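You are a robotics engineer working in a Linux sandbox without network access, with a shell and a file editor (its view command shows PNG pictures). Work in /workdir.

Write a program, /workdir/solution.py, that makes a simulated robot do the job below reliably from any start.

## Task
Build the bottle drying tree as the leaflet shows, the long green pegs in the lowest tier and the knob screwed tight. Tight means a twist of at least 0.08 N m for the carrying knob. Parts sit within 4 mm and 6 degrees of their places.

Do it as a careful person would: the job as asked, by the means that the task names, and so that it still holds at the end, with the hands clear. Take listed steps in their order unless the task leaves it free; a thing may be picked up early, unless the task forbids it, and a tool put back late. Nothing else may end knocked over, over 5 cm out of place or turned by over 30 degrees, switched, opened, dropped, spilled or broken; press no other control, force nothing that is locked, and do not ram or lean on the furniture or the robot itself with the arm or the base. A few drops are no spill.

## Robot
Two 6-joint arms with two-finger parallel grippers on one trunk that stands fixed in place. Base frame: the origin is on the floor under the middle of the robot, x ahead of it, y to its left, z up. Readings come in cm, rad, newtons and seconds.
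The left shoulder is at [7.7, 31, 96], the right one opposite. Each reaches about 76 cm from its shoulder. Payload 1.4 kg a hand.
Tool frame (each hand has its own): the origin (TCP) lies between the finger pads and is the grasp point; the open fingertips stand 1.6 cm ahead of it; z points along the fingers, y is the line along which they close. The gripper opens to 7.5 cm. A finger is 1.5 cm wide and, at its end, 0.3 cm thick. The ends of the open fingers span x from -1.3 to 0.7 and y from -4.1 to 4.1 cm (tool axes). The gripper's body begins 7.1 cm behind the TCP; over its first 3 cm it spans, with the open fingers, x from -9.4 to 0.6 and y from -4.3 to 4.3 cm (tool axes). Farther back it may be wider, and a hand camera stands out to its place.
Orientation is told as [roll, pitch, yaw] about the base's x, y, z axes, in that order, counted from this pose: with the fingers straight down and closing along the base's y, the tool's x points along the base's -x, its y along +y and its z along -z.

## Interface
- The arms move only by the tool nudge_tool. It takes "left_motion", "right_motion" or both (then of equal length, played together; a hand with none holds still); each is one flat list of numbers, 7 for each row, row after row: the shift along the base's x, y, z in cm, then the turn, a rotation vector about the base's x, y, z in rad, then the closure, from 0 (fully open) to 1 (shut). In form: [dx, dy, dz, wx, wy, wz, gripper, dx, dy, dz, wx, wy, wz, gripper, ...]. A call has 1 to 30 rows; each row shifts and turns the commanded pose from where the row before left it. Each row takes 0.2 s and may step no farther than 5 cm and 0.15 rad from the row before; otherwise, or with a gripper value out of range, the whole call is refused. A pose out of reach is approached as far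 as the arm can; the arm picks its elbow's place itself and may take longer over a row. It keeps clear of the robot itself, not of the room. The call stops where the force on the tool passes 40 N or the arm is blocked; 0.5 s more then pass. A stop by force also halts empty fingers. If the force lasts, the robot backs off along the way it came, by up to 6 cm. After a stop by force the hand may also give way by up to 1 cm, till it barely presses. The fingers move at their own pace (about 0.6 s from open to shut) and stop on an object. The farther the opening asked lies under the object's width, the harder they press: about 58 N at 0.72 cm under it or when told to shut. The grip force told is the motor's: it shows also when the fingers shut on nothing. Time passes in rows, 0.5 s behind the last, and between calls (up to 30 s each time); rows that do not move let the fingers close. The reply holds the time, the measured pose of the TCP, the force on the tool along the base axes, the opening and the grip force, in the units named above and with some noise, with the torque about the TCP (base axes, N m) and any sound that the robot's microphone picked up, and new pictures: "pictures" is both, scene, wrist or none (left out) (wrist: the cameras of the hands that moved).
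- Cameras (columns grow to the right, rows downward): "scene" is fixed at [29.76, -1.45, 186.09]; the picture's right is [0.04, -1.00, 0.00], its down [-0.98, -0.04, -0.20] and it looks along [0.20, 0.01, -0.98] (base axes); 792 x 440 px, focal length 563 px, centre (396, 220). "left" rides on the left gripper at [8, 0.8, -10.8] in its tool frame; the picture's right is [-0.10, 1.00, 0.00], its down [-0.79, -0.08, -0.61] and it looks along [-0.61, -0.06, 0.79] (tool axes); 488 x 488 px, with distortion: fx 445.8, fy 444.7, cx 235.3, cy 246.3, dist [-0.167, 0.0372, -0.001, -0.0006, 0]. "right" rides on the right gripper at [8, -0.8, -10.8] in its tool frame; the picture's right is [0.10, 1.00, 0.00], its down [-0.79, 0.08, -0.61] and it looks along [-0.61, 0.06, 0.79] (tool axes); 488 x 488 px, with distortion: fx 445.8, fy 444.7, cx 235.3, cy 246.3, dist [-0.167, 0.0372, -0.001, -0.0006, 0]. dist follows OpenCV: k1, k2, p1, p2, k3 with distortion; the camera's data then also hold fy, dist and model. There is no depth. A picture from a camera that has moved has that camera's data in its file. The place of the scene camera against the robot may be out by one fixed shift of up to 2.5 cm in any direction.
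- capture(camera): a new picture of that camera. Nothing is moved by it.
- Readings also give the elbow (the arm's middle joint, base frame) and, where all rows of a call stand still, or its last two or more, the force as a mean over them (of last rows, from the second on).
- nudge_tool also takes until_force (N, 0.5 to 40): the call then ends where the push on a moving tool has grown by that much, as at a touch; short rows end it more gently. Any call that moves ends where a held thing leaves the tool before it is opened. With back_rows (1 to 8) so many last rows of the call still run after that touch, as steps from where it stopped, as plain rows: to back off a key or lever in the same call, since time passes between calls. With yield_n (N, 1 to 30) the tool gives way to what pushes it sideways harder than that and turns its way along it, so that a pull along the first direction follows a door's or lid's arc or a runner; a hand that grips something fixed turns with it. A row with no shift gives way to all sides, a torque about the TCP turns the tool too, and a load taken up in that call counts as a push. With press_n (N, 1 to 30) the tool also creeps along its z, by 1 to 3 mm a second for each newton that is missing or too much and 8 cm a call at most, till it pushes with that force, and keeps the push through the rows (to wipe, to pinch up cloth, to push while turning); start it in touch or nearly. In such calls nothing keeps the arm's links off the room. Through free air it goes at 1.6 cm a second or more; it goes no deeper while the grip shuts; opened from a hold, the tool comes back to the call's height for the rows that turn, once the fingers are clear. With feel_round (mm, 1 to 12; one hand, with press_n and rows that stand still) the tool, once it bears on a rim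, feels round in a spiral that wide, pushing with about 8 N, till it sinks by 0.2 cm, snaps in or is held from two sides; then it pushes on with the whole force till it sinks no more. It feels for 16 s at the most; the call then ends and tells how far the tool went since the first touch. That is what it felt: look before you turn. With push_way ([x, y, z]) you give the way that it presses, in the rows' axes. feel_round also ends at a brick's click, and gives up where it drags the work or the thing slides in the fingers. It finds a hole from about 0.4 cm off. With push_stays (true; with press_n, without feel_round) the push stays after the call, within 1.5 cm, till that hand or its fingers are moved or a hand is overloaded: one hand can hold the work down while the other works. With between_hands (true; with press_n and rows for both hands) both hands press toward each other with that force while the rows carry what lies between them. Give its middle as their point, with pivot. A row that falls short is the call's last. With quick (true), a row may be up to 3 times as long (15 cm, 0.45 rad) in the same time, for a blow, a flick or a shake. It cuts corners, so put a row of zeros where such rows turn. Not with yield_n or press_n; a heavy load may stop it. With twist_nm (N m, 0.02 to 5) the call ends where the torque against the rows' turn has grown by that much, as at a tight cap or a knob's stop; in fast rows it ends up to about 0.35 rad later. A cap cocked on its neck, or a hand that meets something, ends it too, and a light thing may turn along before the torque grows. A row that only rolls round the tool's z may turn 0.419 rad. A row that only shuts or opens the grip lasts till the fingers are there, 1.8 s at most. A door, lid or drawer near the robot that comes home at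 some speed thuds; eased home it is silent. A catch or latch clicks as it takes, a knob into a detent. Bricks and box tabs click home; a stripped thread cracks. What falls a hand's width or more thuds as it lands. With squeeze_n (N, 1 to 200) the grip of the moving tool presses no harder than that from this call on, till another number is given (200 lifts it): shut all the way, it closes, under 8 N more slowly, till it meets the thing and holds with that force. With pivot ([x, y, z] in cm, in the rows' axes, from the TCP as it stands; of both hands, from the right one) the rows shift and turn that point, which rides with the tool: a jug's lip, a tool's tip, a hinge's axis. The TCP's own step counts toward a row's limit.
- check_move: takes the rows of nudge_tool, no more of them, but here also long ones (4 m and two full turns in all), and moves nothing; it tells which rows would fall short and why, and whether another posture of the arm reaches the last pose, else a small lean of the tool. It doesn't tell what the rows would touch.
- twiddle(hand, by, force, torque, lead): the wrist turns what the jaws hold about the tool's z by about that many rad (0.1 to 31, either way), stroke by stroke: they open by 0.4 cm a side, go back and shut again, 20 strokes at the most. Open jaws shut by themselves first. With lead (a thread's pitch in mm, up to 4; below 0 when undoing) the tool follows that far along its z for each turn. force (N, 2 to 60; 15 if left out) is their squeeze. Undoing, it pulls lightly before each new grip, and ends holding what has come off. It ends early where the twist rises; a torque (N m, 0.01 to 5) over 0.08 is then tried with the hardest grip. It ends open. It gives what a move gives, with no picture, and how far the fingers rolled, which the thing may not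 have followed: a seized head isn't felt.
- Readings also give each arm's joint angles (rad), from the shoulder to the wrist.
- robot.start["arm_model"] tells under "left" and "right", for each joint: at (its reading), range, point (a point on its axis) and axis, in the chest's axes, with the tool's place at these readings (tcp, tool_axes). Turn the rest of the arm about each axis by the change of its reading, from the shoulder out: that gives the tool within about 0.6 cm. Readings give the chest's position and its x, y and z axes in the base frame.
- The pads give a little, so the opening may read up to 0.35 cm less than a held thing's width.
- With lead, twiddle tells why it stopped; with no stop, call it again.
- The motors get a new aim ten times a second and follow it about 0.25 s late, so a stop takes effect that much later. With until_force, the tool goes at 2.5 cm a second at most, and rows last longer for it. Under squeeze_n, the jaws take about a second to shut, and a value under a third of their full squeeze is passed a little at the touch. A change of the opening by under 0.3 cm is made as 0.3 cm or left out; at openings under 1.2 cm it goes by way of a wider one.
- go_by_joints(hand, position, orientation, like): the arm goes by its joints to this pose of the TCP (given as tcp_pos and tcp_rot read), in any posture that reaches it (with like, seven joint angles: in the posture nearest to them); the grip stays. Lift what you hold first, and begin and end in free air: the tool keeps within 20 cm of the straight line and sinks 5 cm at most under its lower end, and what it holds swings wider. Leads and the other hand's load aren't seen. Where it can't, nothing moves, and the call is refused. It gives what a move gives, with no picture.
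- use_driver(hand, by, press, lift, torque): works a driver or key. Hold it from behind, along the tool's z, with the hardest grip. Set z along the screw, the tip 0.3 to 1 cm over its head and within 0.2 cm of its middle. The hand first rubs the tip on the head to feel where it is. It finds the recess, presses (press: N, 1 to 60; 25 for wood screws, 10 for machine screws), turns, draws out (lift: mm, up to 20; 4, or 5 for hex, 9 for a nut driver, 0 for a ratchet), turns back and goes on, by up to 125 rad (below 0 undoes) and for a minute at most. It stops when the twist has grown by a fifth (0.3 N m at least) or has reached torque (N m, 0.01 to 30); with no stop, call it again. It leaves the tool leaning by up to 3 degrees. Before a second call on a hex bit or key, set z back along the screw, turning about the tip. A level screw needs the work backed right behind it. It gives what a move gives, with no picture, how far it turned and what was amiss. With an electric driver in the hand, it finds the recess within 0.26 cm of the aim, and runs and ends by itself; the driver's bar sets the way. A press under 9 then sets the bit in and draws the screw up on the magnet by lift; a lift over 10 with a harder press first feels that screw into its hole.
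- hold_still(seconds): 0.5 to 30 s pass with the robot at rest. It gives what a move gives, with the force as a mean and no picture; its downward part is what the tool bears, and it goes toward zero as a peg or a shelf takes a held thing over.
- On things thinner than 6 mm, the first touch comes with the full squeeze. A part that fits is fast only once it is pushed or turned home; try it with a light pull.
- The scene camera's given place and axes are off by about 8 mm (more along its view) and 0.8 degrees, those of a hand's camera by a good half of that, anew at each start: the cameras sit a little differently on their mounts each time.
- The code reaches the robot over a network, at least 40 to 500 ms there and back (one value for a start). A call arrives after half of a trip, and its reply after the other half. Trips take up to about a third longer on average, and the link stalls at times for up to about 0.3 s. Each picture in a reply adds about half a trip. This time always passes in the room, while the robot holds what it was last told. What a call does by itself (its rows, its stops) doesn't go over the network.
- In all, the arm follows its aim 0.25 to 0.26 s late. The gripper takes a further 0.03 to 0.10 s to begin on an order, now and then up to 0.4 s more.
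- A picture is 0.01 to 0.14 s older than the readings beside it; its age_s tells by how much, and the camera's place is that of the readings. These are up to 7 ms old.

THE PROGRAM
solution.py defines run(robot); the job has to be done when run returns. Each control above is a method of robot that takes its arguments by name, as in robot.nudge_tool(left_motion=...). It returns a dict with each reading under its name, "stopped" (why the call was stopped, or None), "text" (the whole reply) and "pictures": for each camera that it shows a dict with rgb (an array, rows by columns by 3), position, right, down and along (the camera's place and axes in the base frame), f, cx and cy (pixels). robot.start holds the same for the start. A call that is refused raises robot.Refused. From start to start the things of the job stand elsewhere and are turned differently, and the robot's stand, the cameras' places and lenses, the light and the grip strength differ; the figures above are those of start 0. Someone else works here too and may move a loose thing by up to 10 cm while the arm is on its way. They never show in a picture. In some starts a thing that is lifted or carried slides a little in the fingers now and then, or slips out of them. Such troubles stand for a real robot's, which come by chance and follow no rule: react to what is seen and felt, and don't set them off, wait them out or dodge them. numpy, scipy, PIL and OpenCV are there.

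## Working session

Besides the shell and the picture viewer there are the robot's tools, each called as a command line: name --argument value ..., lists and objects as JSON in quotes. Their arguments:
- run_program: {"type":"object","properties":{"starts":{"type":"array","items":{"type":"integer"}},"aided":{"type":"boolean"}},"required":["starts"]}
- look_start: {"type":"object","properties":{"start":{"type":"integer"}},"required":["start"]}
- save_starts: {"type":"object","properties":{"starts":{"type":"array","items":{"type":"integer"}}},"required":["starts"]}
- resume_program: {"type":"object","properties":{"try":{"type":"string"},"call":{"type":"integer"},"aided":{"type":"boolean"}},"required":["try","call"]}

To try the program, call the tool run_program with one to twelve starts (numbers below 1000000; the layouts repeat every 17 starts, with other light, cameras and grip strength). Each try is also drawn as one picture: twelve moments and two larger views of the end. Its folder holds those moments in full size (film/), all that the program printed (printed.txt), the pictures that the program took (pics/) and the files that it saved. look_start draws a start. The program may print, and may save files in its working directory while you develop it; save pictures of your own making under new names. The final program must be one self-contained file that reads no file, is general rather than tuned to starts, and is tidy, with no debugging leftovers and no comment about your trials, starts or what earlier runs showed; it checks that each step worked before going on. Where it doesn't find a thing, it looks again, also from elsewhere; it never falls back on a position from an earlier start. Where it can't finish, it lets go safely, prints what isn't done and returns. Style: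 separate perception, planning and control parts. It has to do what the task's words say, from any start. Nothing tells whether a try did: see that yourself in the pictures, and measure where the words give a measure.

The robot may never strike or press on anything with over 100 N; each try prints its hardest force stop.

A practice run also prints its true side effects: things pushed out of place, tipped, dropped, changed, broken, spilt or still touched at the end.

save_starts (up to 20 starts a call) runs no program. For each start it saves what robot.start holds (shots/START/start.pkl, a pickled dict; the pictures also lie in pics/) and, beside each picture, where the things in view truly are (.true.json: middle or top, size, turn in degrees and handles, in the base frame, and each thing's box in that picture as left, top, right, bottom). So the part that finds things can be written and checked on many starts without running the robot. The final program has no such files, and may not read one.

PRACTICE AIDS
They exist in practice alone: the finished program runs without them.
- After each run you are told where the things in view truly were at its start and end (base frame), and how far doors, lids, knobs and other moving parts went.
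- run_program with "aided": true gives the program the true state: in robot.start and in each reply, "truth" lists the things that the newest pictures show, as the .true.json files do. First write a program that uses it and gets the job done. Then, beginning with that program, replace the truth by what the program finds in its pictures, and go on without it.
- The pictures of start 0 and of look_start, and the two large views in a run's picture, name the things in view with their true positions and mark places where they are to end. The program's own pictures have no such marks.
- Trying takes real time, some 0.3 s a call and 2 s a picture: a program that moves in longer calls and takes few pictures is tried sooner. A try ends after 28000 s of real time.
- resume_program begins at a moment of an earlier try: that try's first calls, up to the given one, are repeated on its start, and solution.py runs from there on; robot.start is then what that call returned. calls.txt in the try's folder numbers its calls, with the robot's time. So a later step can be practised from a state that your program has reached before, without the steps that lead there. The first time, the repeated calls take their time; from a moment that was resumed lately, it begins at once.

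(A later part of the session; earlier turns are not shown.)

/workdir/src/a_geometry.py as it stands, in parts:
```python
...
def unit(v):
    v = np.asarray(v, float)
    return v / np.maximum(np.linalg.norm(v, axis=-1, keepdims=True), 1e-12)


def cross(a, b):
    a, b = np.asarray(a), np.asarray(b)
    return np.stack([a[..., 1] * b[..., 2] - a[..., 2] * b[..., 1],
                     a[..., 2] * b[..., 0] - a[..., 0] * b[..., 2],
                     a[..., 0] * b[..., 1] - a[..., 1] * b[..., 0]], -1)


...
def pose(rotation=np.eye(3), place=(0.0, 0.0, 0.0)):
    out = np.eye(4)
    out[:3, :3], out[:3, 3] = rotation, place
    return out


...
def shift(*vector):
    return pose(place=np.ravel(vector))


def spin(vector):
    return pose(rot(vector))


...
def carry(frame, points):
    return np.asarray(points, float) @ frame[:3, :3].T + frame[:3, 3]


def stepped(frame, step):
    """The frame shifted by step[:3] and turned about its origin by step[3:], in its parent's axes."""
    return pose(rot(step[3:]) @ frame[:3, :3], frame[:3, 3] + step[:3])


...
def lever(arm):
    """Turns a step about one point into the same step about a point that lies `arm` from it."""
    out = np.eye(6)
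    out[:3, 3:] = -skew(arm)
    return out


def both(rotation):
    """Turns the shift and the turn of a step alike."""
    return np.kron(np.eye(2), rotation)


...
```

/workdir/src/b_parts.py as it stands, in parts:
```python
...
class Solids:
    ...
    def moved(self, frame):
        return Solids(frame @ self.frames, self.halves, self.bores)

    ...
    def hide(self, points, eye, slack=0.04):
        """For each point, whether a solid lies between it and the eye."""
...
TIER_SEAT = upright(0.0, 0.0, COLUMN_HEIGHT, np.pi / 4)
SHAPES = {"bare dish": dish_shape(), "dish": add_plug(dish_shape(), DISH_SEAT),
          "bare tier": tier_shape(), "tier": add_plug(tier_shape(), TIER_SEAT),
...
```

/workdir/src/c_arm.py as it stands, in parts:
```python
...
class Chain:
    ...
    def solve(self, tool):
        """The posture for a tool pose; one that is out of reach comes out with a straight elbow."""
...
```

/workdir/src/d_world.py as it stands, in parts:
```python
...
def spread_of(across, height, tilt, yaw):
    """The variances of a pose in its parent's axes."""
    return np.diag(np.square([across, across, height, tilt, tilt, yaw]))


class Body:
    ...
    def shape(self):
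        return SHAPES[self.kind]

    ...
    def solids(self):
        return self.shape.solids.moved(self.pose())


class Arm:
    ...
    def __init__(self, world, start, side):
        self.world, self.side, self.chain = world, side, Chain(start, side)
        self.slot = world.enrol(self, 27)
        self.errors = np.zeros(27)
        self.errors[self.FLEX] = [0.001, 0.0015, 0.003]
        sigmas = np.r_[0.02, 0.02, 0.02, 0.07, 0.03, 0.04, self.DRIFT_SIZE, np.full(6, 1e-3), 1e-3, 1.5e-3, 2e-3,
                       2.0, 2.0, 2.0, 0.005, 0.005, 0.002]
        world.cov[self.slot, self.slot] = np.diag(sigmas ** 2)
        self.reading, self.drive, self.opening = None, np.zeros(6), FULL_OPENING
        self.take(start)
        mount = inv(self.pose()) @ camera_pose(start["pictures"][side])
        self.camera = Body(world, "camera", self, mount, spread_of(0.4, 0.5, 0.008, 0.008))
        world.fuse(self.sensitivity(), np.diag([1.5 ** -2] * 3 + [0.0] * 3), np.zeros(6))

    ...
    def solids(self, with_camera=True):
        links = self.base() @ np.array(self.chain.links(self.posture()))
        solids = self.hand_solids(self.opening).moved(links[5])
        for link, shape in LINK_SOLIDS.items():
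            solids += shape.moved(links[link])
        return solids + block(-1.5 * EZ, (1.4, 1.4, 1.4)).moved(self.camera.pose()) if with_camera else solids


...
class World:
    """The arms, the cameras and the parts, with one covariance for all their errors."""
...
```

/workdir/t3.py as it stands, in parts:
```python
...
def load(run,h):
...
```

View /workdir/v/a.png

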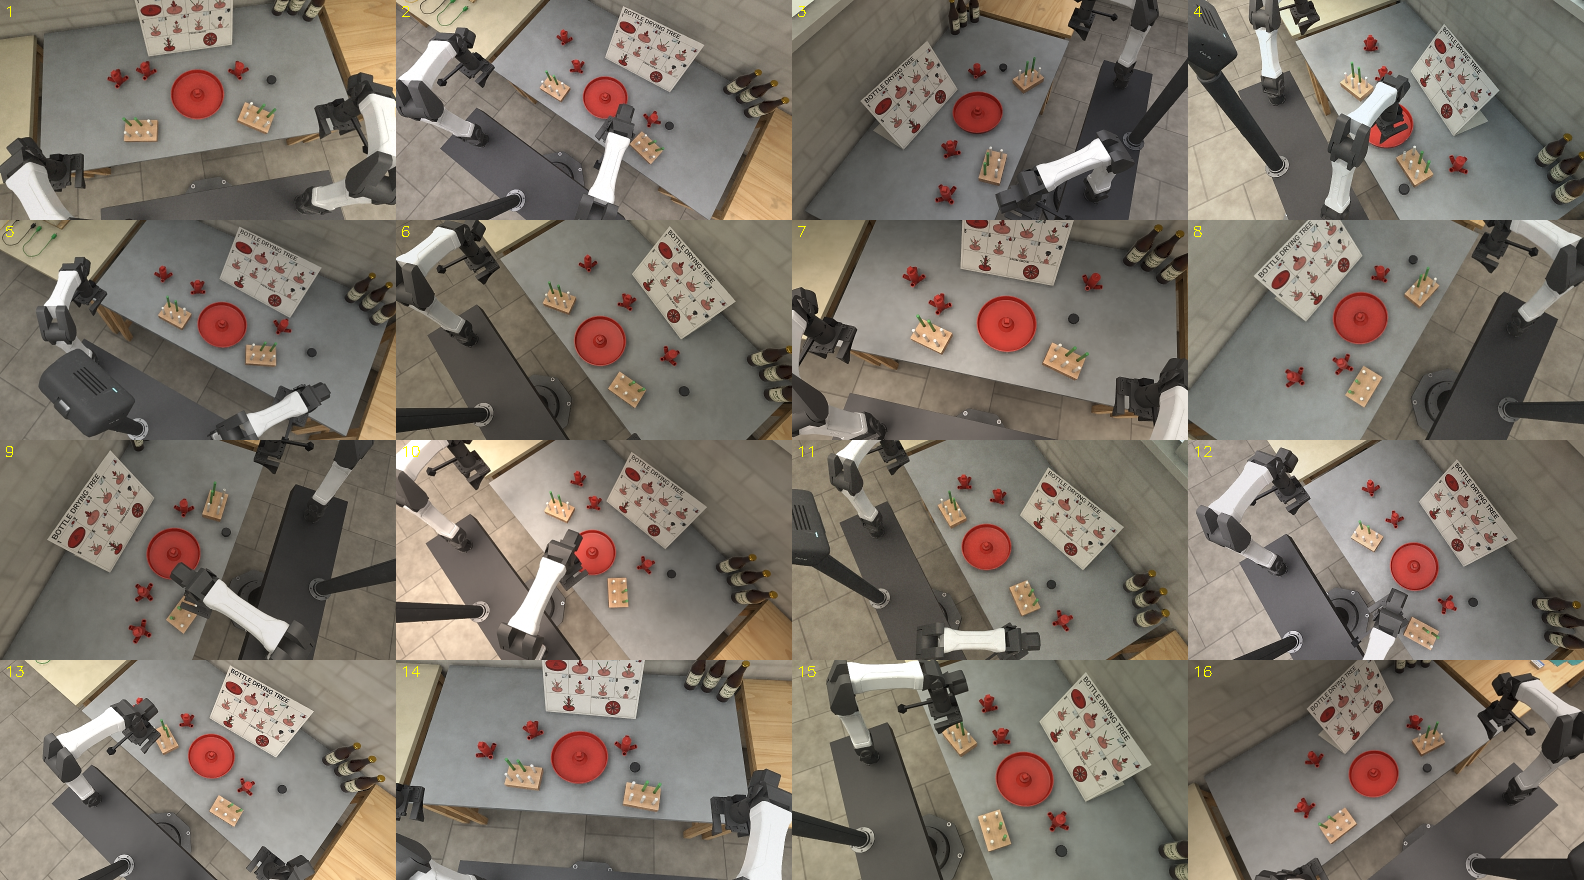

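```bash
cd /workdir && cat > src/e_vision.py <<'E'


# =============================================================================
# Perception 2: finding and measuring parts in a picture
# =============================================================================

def ramp(value, low, high):
    return np.clip((value - low) / (high - low), 0, 1).astype(np.float32)


class View:
    """One picture, freed of distortion."""

    BORDER = 24

    def __init__(self, picture):
        rgb, self.focal = np.asarray(picture["rgb"], np.uint8), picture["f"]
        self.centre = np.array([picture["cx"], picture["cy"]]) - 0.5
        self.valid = np.ones(rgb.shape[:2], np.float32)
        if "dist" in picture:
            lens = np.array([[self.focal, 0, self.centre[0]], [0, picture["fy"], self.centre[1]], [0, 0, 1]])
            self.centre = self.centre + self.BORDER
            ideal = np.array([[self.focal, 0, self.centre[0]], [0, self.focal, self.centre[1]], [0, 0, 1]])
            size = (rgb.shape[1] + 2 * self.BORDER, rgb.shape[0] + 2 * self.BORDER)
            maps = cv2.initUndistortRectifyMap(lens, np.array(picture["dist"], float), None, ideal, size, cv2.CV_32F)
            self.valid = cv2.remap(self.valid, *maps, cv2.INTER_NEAREST)
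            rgb = cv2.remap(rgb, *maps, cv2.INTER_CUBIC, borderMode=cv2.BORDER_REPLICATE)
        self.valid = cv2.erode(self.valid, np.ones((5, 5)), borderValue=0)
        self.rgb = rgb
        self.smooth = cv2.GaussianBlur(rgb.astype(np.float32), (0, 0), 0.7)
        self.slopes = [cv2.Sobel(self.smooth, cv2.CV_32F, *order) / 8 for order in ((1, 0), (0, 1))]
        self._colours, self._ridges = {}, None

    def project(self, points):
        return self.focal * points[..., :2] / np.maximum(points[..., 2:], 0.5) + self.centre

    def flow(self, points, origin):
        """How the pictures of points move (n x 2 x 6) with a step of their body about its origin."""
        rays = np.concatenate([np.broadcast_to(np.eye(2), (len(points), 2, 2)),
                               -points[:, :2, None] / points[:, 2:, None]], 2) * self.focal / points[:, 2:, None]
        return np.concatenate([rays, cross((points - origin)[:, None], rays)], 2)

    @staticmethod
    def sample(image, pixels):
        grid = np.asarray(pixels, np.float32).reshape(len(pixels), -1, 2)
        return cv2.remap(image, grid, None, cv2.INTER_LINEAR).reshape(pixels.shape[:-1] + image.shape[2:])

    def shows(self, points):
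        return (points[:, 2] > 2.0) & (self.sample(self.valid, self.project(points)) > 0.99)

    def colour(self, name):
        """How much each pixel has the named colour, from 0 to 1."""
        if not self._colours:
            r, g, b = np.moveaxis(self.smooth, 2, 0)
            top = self.smooth.max(2) + 6
            red, pale = (r - np.maximum(g, b)) / top, ramp(self.smooth.min(2) / top, 0.55, 0.72)
            around = cv2.medianBlur(cv2.resize(self.rgb.max(2), None, fx=0.125, fy=0.125), 21)
            light = top / (cv2.resize(around, top.shape[::-1]) + 6.0)
            self._colours = {"red": ramp(red, 0.3, 0.5),
                             "green": ramp((g - (r + 2 * b) / 3) / top, 0.13, 0.25) * ramp((g - r) / top, 0.0, 0.08),
                             "wood": ramp((r - b) / top, 0.2, 0.33) * ramp(red, 0.42, 0.32) * ramp(red, 0.06, 0.14),
                             "black": ramp(light, 0.62, 0.42) * ramp(red, 0.3, 0.15) * ramp(g - b, 22, 12),
                             "white": pale * ramp(light, 0.5, 1.3)}
        return self._colours[name]

    def ridges(self, blur):
        """For eight directions, how much of an edge lies across that direction near each pixel."""
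        if self._ridges is None:
            dx, dy = self.slopes
            xx, xy, yy = ((u * v).sum(2) for u, v in ((dx, dx), (dx, dy), (dy, dy)))
            doubled = np.arange(8) * np.pi / 4
            self._ridges = [np.maximum((xx - yy) * np.cos(a) + 2 * xy * np.sin(a), 0).astype(np.float32) / (xx + yy + 20)
                            for a in doubled.tolist()]
        size = 2 * int(blur / 2) + 1
        return np.array([cv2.blur(cv2.dilate(ridge, np.ones((size, size))), (size + 2, size + 2))
                         for ridge in self._ridges])

    def edges(self, pixels, normals, sigma):
        """For each pixel, the distance along its normal to the likeliest edge, and that edge's strength."""
        steps = np.arange(-np.ceil(2.5 * sigma), np.ceil(2.5 * sigma) + 0.1, 0.5)
        slope = 0
        for aside in (-1.2, 0.0, 1.2):
            line = (pixels + aside * normals[:, ::-1] * [1, -1])[:, None] + steps[:, None] * normals[:, None]
            slope = slope + sum(self.sample(self.slopes[k], line) * normals[:, k, None, None] for k in (0, 1)) / 3
        size = np.linalg.norm(slope, axis=2)
        inner = size[:, 1:-1]
        peak = (inner >= size[:, :-2]) & (inner > size[:, 2:]) & (inner > 2.0)
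        merit = peak * np.minimum(inner, 14) * np.exp(-0.5 * (steps[1:-1] / sigma) ** 2)
        row, best = np.arange(len(pixels)), merit.argmax(1) + 1
        before, at, after = size[row, best - 1], size[row, best], size[row, best + 1]
        fine = 0.25 * np.clip((before - after) / np.minimum(before - 2 * at + after, -1e-6), -1, 1)
        return steps[best] + fine, at * (merit.max(1) > 0)


class Outline:
    """The edges of a shape that a view would show at a pose (in the camera's frame)."""

    def __init__(self, view, shape, frame, blockers):
        eye = inv(frame)[:3, 3]
        points, tangents = shape.outline(eye)
        facing = ~shape.solids.hide(points, eye)
        self.view, self.whole = view, max(facing.sum(), 1)
        keep = facing & self._clear(carry(frame, points), blockers)
        self.points, self.tangents = points[keep], tangents[keep]
        self.core = shape.core[self._clear(carry(frame, shape.core), blockers)] if len(shape.core) else shape.core

    def _clear(self, points, blockers):
        return self.view.shows(points) & ~blockers.hide(points, np.zeros(3), -0.03)

    def at(self, frame):
        """Pixels, normals, and the pixels' flow with a step of the shape."""
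        points = carry(frame, self.points)
        pixels = self.view.project(points)
        along = unit(self.view.project(points + 0.01 * self.tangents @ frame[:3, :3].T) - pixels)
        return pixels, along[:, ::-1] * [1, -1], self.view.flow(points, frame[:3, 3])

    def agreement(self, frame):
        """The share of the outline that lies on edges of the picture."""
        if not len(self.points):
            return 0.0
        offsets, strengths = self.view.edges(*self.at(frame)[:2], 1.0)
        return float(np.mean(np.minimum(strengths / 4, 1) * ramp(np.abs(offsets), 1.4, 0.6)))

    def tint(self, frame, colour):
        if not len(self.core):
            return 1.0
        return float(self.view.sample(self.view.colour(colour), self.view.project(carry(frame, self.core))).mean())


class Fit:
    """A shape fitted to a view, beginning from an expected pose and that pose's variances."""

    FEWEST_POINTS = 16

    def __init__(self, view, shape, expected, spread, blockers):
        self.view, self.shape, self.expected, self.blockers = view, shape, expected, blockers
        self.spread = spread + spread_of(0.02, 0.02, 0.001, 0.001)
        self.frame, self.quality, self.tint, self.surprise = expected, 0.0, 0.0, 0.0
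        self.outline = Outline(view, shape, expected, blockers)
        self.share = len(self.outline.points) / self.outline.whole
        if len(self.outline.points) < self.FEWEST_POINTS:
            self.share = 0.0
            return
        results = [self._refine(frame) for frame in self._search()]
        _, self.quality, self.tint, self.surprise, self.frame, self.outline = max(results, key=lambda result: result[0])

    def _search(self):
        """Poses to start from: the expected one, and the best of ever closer random draws."""
        pixels, normals, flow = self.outline.at(self.expected)
        root = np.linalg.cholesky(self.spread)
        doubt = np.sqrt(np.mean(np.sum(np.einsum("ni,nij->nj", normals, flow @ root) ** 2, 1)))
        if doubt < 1.0:
            return [self.expected]
        thin = slice(None, None, len(pixels) // 220 + 1)
        pixels, normals, flow = pixels[thin], normals[thin], flow[thin] @ root
        bins = np.round(np.arctan2(normals[:, 1], normals[:, 0]) * 8 / np.pi).astype(int) % 8
        core = carry(self.expected, self.outline.core)
        core_pixels, core_flow = self.view.project(core), self.view.flow(core, self.expected[:3, 3]) @ root
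        limit = np.array(self.view.valid.shape[::-1]) - 1
        random, best, scale = np.random.default_rng(0), np.zeros((1, 6)), 1.4
        while scale * doubt > 0.7:
            draws = np.r_[best, best[random.integers(len(best), size=1500)] + scale * random.normal(size=(1500, 6))]
            u, v = np.moveaxis(np.clip(pixels + np.tensordot(draws, flow, (1, 2)) + 0.5, 0, limit).astype(int), 2, 0)
            merit = self.view.ridges(scale * doubt / 3)[bins, v, u].mean(1) - 0.004 * (draws ** 2).sum(1)
            if len(core):
                merit += 0.5 * self.view.sample(self.view.colour(self.shape.colour),
                                                core_pixels + np.tensordot(draws, core_flow, (1, 2))).mean(1)
            best, scale = draws[np.argsort(-merit)[:12]], 0.4 * scale
        return [self.expected] + [stepped(self.expected, root @ draw) for draw in best[:7:6]]

    def _normal_equations(self, outline, frame, sigma):
        pixels, normals, flow = outline.at(frame)
        offsets, strengths = self.view.edges(pixels, normals, sigma)
        return np.einsum("ni,nij->nj", normals, flow), offsets, np.minimum(strengths / 8, 1)

    def _refine(self, frame):
        prior, outline = np.linalg.inv(self.spread), self.outline
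        for sigma in (3.0, 2.2, 1.6, 1.2, 1.0, 1.0):
            if sigma in (3.0, 1.6):
                outline = Outline(self.view, self.shape, frame, self.blockers)
            if len(outline.points) < self.FEWEST_POINTS:
                return -np.inf, 0.0, 0.0, 0.0, frame, outline
            rows, offsets, strengths = self._normal_equations(outline, frame, sigma)
            step, home = np.zeros(6), gap(self.expected, frame)
            for _ in range(3):
                weights = strengths / (sigma ** 2 + (offsets - rows @ step) ** 2 / 0.36)
                step = np.linalg.solve(rows.T @ (rows * weights[:, None]) + prior,
                                       rows.T @ (weights * offsets) + prior @ home)
            frame = stepped(frame, step)
        away = gap(frame, self.expected)
        quality, tint, surprise = outline.agreement(frame), outline.tint(frame, self.shape.colour), away @ prior @ away
        return quality + 0.3 * tint - 0.003 * surprise, quality, tint, surprise, frame, outline

    def measurement(self):
        """What the picture tells of the step from the expected pose: information, and information times value."""
        rows, offsets, strengths = self._normal_equations(self.outline, self.frame, 1.0)
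        weights = strengths / (1 + offsets ** 2 / 0.36)
        information = rows.T @ (rows * weights[:, None])
        pull = information @ gap(self.frame, self.expected) + rows.T @ (weights * offsets)
        middle = carry(self.frame, self.outline.points).mean(0)
        pixel, sight = np.linalg.norm(middle) / self.view.focal, unit(middle)
        blurred = 0.35 * pixel / self.shape.girth
        extent = max(self.shape.girth, np.ptp(self.outline.points, axis=0).max())
        floor = np.eye(6) * np.repeat([(0.3 * pixel) ** 2, (0.7 * pixel / extent) ** 2], 3)
        floor[:3, :3] += np.outer(sight, sight) * (blurred * np.linalg.norm(middle)) ** 2
        arm = lever(self.frame[:3, 3] - middle)
        softened = np.linalg.inv(np.eye(6) + information @ (arm @ floor @ arm.T + 0.01 * self.spread))
        return softened @ information, softened @ pull


class PlanView:
    """A view laid onto a level plane, to find things of known shape that stand anywhere on the table."""

    CELL, CORNER, SIZE = 0.4, np.array([18.0, -70.0]), (210, 350)

    def __init__(self, view, camera, height, blockers):
        """`camera` and `blockers` are given in the table's frame."""
        self.view, self.camera, self.height = view, camera, height
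        cells = np.moveaxis(np.indices(self.SIZE), 0, -1) * self.CELL + self.CORNER
        self.points = np.concatenate([cells, np.full(self.SIZE + (1,), height)], 2)
        local = carry(inv(camera), self.points)
        self.pixels = view.project(local)
        self.known = view.sample(view.valid, self.pixels) * (local[..., 2] > 2)
        coarse = self.points[1::2, 1::2]
        hidden = np.array([blockers.hide(self._on_table(row), camera[:3, 3], -0.5) for row in coarse], np.float32)
        self.known *= 1 - cv2.resize(hidden, self.SIZE[::-1], interpolation=cv2.INTER_NEAREST)

    def _on_table(self, points):
        eye = self.camera[:3, 3]
        return eye + (points - eye) * eye[2] / (eye[2] - self.height)

    def matches(self, shape, stances, most=8):
        """The likeliest places of the shape in one of the given stances: (overlap, pose), the best first."""
        colour = (self.view.sample(self.view.colour(shape.colour), self.pixels) * self.known).astype(np.float32)
        extent = max(np.abs(carry(stance, shape.outline(50 * EZ)[0])[:, :2]).max() for stance in stances)
        half, play = int((extent + 3) / self.CELL), int((2 + extent / 4) / self.CELL)
        heat = cv2.GaussianBlur(colour, (0, 0), 0.4 * extent / self.CELL)
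        peaks = np.argwhere((heat == cv2.dilate(heat, np.ones((play, play)))) & (heat > 0.15))
        border = half + play
        colour, known = np.pad(colour, border), np.pad(self.known.astype(np.float32), border)
        grid = np.moveaxis(np.indices((2 * half + 1,) * 2), 0, -1).reshape(-1, 2) - half
        found = []
        for i, j in sorted(peaks.tolist(), key=lambda peak: -heat[tuple(peak)])[:most]:
            seed, window = self.points[i, j], np.s_[i:i + 2 * border + 1, j:j + 2 * border + 1]
            rays = self._on_table(seed + np.c_[grid * self.CELL, np.zeros(len(grid))])
            best = (0.0, None)
            for stance in stances:
                frame = shift(seed[0], seed[1], 0.0) @ stance
                mask = shape.solids.moved(frame).hide(rays, self.camera[:3, 3]).reshape(2 * half + 1, -1).astype(np.float32)
                near = cv2.dilate(mask, np.ones((9, 9)))
                inside, shown, around = (cv2.matchTemplate(image[window], pattern, cv2.TM_CCORR)
                                         for image, pattern in ((colour, mask), (known, mask), (colour, near)))
                overlap = inside / (np.maximum(shown, 0.6 * mask.sum()) + around - inside + 1)
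                spot = np.unravel_index(overlap.argmax(), overlap.shape)
                if overlap[spot] > best[0]:
                    best = float(overlap[spot]), shift(*(np.array(spot) - play) * self.CELL, 0.0) @ frame
            if best[1] is not None:
                found.append(best)
        return sorted(found, key=lambda match: -match[0])
E
cat > build.py <<'E'
import glob,sys
def source(upto='z'):
    return ''.join(open(f).read() for f in sorted(glob.glob('/workdir/src/*.py')) if f.split('/')[-1][0]<=upto)
if __name__=='__main__':
    s=source()
    if len(sys.argv)>1: s+='\n\n'+''.join(open('/workdir/'+f).read()+'\n' for f in sys.argv[1:])
    open('/workdir/solution.py','w').write(s); print(len(s.splitlines()),'lines')
E
cat > t16.py <<'E'
import build,pickle,json,time,sys
exec(build.source('e'))
np.set_printoptions(precision=2,suppress=True,linewidth=170)
def stances(period,n): return [spin(EZ*period*k/n) for k in range(n)]
for s in range(17):
    st=pickle.load(open(f'shots/{s}/start.pkl','rb')); t0=time.process_time(); w=World(st); v=View(st['pictures']['scene'])
    tr=json.load(open(f'shots/{s}/pics/000_scene.true.json'))['things']
    cam=inv(w.table.pose())@w.scene_camera.pose(); B=(w.arms['left'].solids()+w.arms['right'].solids()).moved(inv(w.table.pose()))
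    out=f'{s}: '
    for kind,hh,stn,name in (('bare dish',2,stances(1,1),'dish'),('tier',4,stances(QUARTER,6),'tier'),('rack',3,stances(np.pi,15),None),('knob',2,stances(1,1),None)):
        m=PlanView(v,cam,hh,B).matches(SHAPES[kind],stn); out+='\n    '+kind+' '
        for sc,T in m[:{'bare dish':1,'tier':5,'rack':3,'knob':3}[kind]]:
            f=Fit(v,SHAPES[kind],inv(cam)@T,both(cam[:3,:3].T)@spread_of(0.4,1,0.01,0.15 if kind in('tier','rack') else 0.001)@both(cam[:3,:3]),B.moved(inv(cam)))
            d=min(np.hypot(*(np.array(t['centre'][:2])-T[:2,3])) for t in tr if name in t['name']) if name else 0
            out+=f'[{sc:.2f} q{f.quality:.2f} '+(f'd{d:.1f}] ' if name else f'{T[0,3]:.0f},{T[1,3]:.0f}] ')
    print(out.replace('\n   ',''),round(time.process_time()-t0,1))
E
python3 t16.py
```

```text
0:  bare dish [0.95 q0.82 d2.0]  tier [0.34 q0.21 d29.3] [0.34 q0.21 d34.9] [0.34 q0.23 d35.2] [0.34 q0.15 d35.1] [0.34 q0.19 d28.7]  rack [0.81 q0.91 50,16] [0.76 q0.95 51,-34] [0.34 q0.25 95,66]  knob [0.88 q0.86 68,-38] [0.51 q0.52 98,-65] [0.48 q0.28 98,62]  2.5
1:  bare dish [0.96 q0.86 d1.6]  tier [0.36 q0.26 d20.7] [0.36 q0.19 d21.2] [0.36 q0.19 d26.8] [0.36 q0.26 d21.0] [0.35 q0.26 d20.4]  rack [0.81 q0.80 46,26] [0.80 q0.97 43,-24] [0.33 q0.41 30,49]  knob [0.84 q0.68 60,-36] [0.56 q0.68 40,64] [0.46 q0.52 96,-55]  2.6
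2:  bare dish [0.96 q0.87 d1.8]  tier [0.36 q0.35 d24.6] [0.36 q0.35 d24.6] [0.36 q0.35 d24.6] [0.36 q0.35 d24.6] [0.36 q0.35 d24.6]  rack [0.78 q0.91 51,-35] [0.75 q0.92 50,22] [0.37 q0.49 87,68]  knob [0.78 q0.74 67,-39] [0.51 q0.60 98,-70] [0.47 q0.61 99,-70]  2.5
3:  bare dish [0.95 q0.76 d2.8]  tier [0.42 q0.22 d19.5] [0.42 q0.21 d19.0] [0.42 q0.19 d19.9] [0.42 q0.19 d19.3] [0.41 q0.19 d20.2]  rack [0.78 q0.91 47,-20] [0.75 q0.55 60,-66] [0.70 q0.97 45,32]  knob [0.82 q0.83 62,-23] [0.62 q0.52 99,-38] [0.60 q0.58 28,-65]  2.5
4:  bare dish [0.31 q0.41 d2.7]  tier [0.88 q0.80 d3.1] [0.79 q0.72 d2.2] [0.78 q0.31 d35.8] [0.58 q0.37 d33.9] [0.58 q0.29 d28.6]  rack [0.73 q0.90 42,-22] [0.62 q0.83 40,26] [0.58 q0.70 19,28]  knob [0.71 q0.74 33,-28] [0.42 q0.43 98,-44] [0.40 q0.61 88,-55]  2.6
5:  bare dish [0.96 q0.79 d3.7]  tier [0.38 q0.19 d27.5] [0.38 q0.15 d21.0] [0.38 q0.14 d21.6] [0.38 q0.18 d27.0] [0.37 q0.18 d27.2]  rack [0.77 q0.87 55,-30] [0.76 q0.89 54,16] [0.70 q0.49 37,42]  knob [0.77 q0.65 69,-50] [0.67 q0.40 47,64] [0.53 q0.72 46,56]  2.5
6:  bare dish [0.95 q0.86 d0.8]  tier [0.34 q0.26 d27.4] [0.34 q0.21 d27.8] [0.34 q0.13 d29.8] [0.34 q0.15 d29.6] [0.34 q0.17 d27.5]  rack [0.84 q0.96 48,-28] [0.82 q0.87 48,26] [0.44 q0.29 58,70]  knob [0.83 q0.75 68,-44] [0.52 q0.65 101,-60] [0.41 q0.60 97,-66]  2.5
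7:  bare dish [0.93 q0.87 d2.7]  tier [0.36 q0.15 d31.9] [0.36 q0.17 d24.4] [0.36 q0.17 d24.9] [0.36 q0.14 d31.5] [0.36 q0.15 d31.7]  rack [0.81 q0.90 43,-27] [0.78 q0.93 42,27] [0.44 q0.24 28,-48]  knob [0.87 q0.85 62,-29] [0.63 q0.45 26,58] [0.48 q0.50 96,-56]  2.6
8:  bare dish [0.96 q0.82 d2.7]  tier [0.36 q0.24 d17.3] [0.36 q0.22 d20.9] [0.36 q0.24 d17.7] [0.36 q0.23 d17.0] [0.36 q0.22 d20.4]  rack [0.78 q0.96 50,21] [0.72 q0.81 49,-30] [0.24 q0.08 96,68]  knob [0.83 q0.77 61,-42] [0.65 q0.62 36,-68] [0.61 q0.37 19,8]  2.4
9:  bare dish [0.93 q0.84 d2.2]  tier [0.87 q0.85 d1.9] [0.85 q0.74 d2.1] [0.80 q0.81 d2.0] [0.51 q0.28 d42.0] [0.39 q0.51 d23.7]  rack [0.77 q0.97 44,28] [0.75 q0.99 50,-24] [0.67 q0.65 47,-65]  knob [0.80 q0.34 18,9] [0.71 q0.75 38,-66] [0.59 q0.78 38,-57]  2.5
10:  bare dish [0.96 q0.83 d0.6]  tier [0.88 q0.78 d0.5] [0.85 q0.81 d0.5] [0.81 q0.70 d0.4] [0.66 q0.35 d28.7] [0.37 q0.19 d21.1]  rack [0.83 q0.99 48,-32] [0.83 q0.92 53,22] [0.61 q0.62 68,68]  knob [0.81 q0.75 75,-43] [0.44 q0.57 94,-70] [0.39 q0.41 93,-70]  2.6
11:  bare dish [0.95 q0.81 d1.3]  tier [0.37 q0.21 d34.5] [0.36 q0.24 d34.5] [0.36 q0.22 d34.2] [0.36 q0.22 d33.9] [0.36 q0.27 d34.2]  rack [0.82 q0.77 53,-29] [0.77 q0.86 43,28] [0.33 q0.53 100,-67]  knob [0.83 q0.81 67,-30] [0.48 q0.47 99,-64] [0.47 q0.47 99,-64]  2.6
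12:  bare dish [0.96 q0.88 d3.7]  tier [0.86 q0.78 d3.8] [0.86 q0.85 d3.6] [0.84 q0.74 d3.7] [0.65 q0.37 d34.1] [0.39 q0.49 d26.5]  rack [0.80 q0.95 39,-32] [0.59 q0.94 44,21] [0.43 q0.47 57,70]  knob [0.85 q0.74 68,-35] [0.62 q0.69 19,56] [0.46 q0.76 19,65]  2.6
13:  bare dish [0.96 q0.88 d2.2]  tier [0.35 q0.17 d24.3] [0.35 q0.23 d24.8] [0.35 q0.24 d18.7] [0.35 q0.24 d17.7] [0.35 q0.24 d18.2]  rack [0.80 q1.00 42,-21] [0.78 q0.34 95,-70] [0.73 q0.96 50,27]  knob [0.82 q0.74 68,-36] [0.55 q0.48 101,-56] [0.50 q0.49 96,-64]  2.6
14:  bare dish [0.96 q0.80 d1.2]  tier [0.38 q0.21 d25.2] [0.38 q0.20 d25.3] [0.38 q0.20 d18.8] [0.38 q0.20 d19.3] [0.37 q0.20 d19.1]  rack [0.84 q0.46 96,-69] [0.76 q0.93 45,-20] [0.74 q0.55 75,-70]  knob [0.86 q0.73 58,-18] [0.65 q0.55 101,-43] [0.47 q0.61 100,-50]  2.6
15:  bare dish [0.96 q0.85 d0.8]  tier [0.36 q0.18 d20.0] [0.36 q0.18 d20.5] [0.36 q0.18 d20.4] [0.36 q0.18 d18.0] [0.36 q0.18 d17.6]  rack [0.83 q0.94 40,-13] [0.78 q0.93 43,30] [0.31 q0.41 102,10]  knob [0.77 q0.78 60,-30] [0.39 q0.38 102,-49] [0.38 q0.49 95,-46]  2.6
16:  bare dish [0.96 q0.85 d1.0]  tier [0.36 q0.21 d34.2] [0.36 q0.16 d33.3] [0.36 q0.17 d32.8] [0.36 q0.19 d32.2] [0.35 q0.22 d34.0]  rack [0.84 q0.87 50,-25] [0.82 q0.60 78,-70] [0.82 q0.94 42,34]  knob [0.64 q0.73 39,-16] [0.56 q0.43 101,-41] [0.51 q0.50 96,-49]  2.7<string>:239: RuntimeWarning: divide by zero encountered in scalar divide
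```

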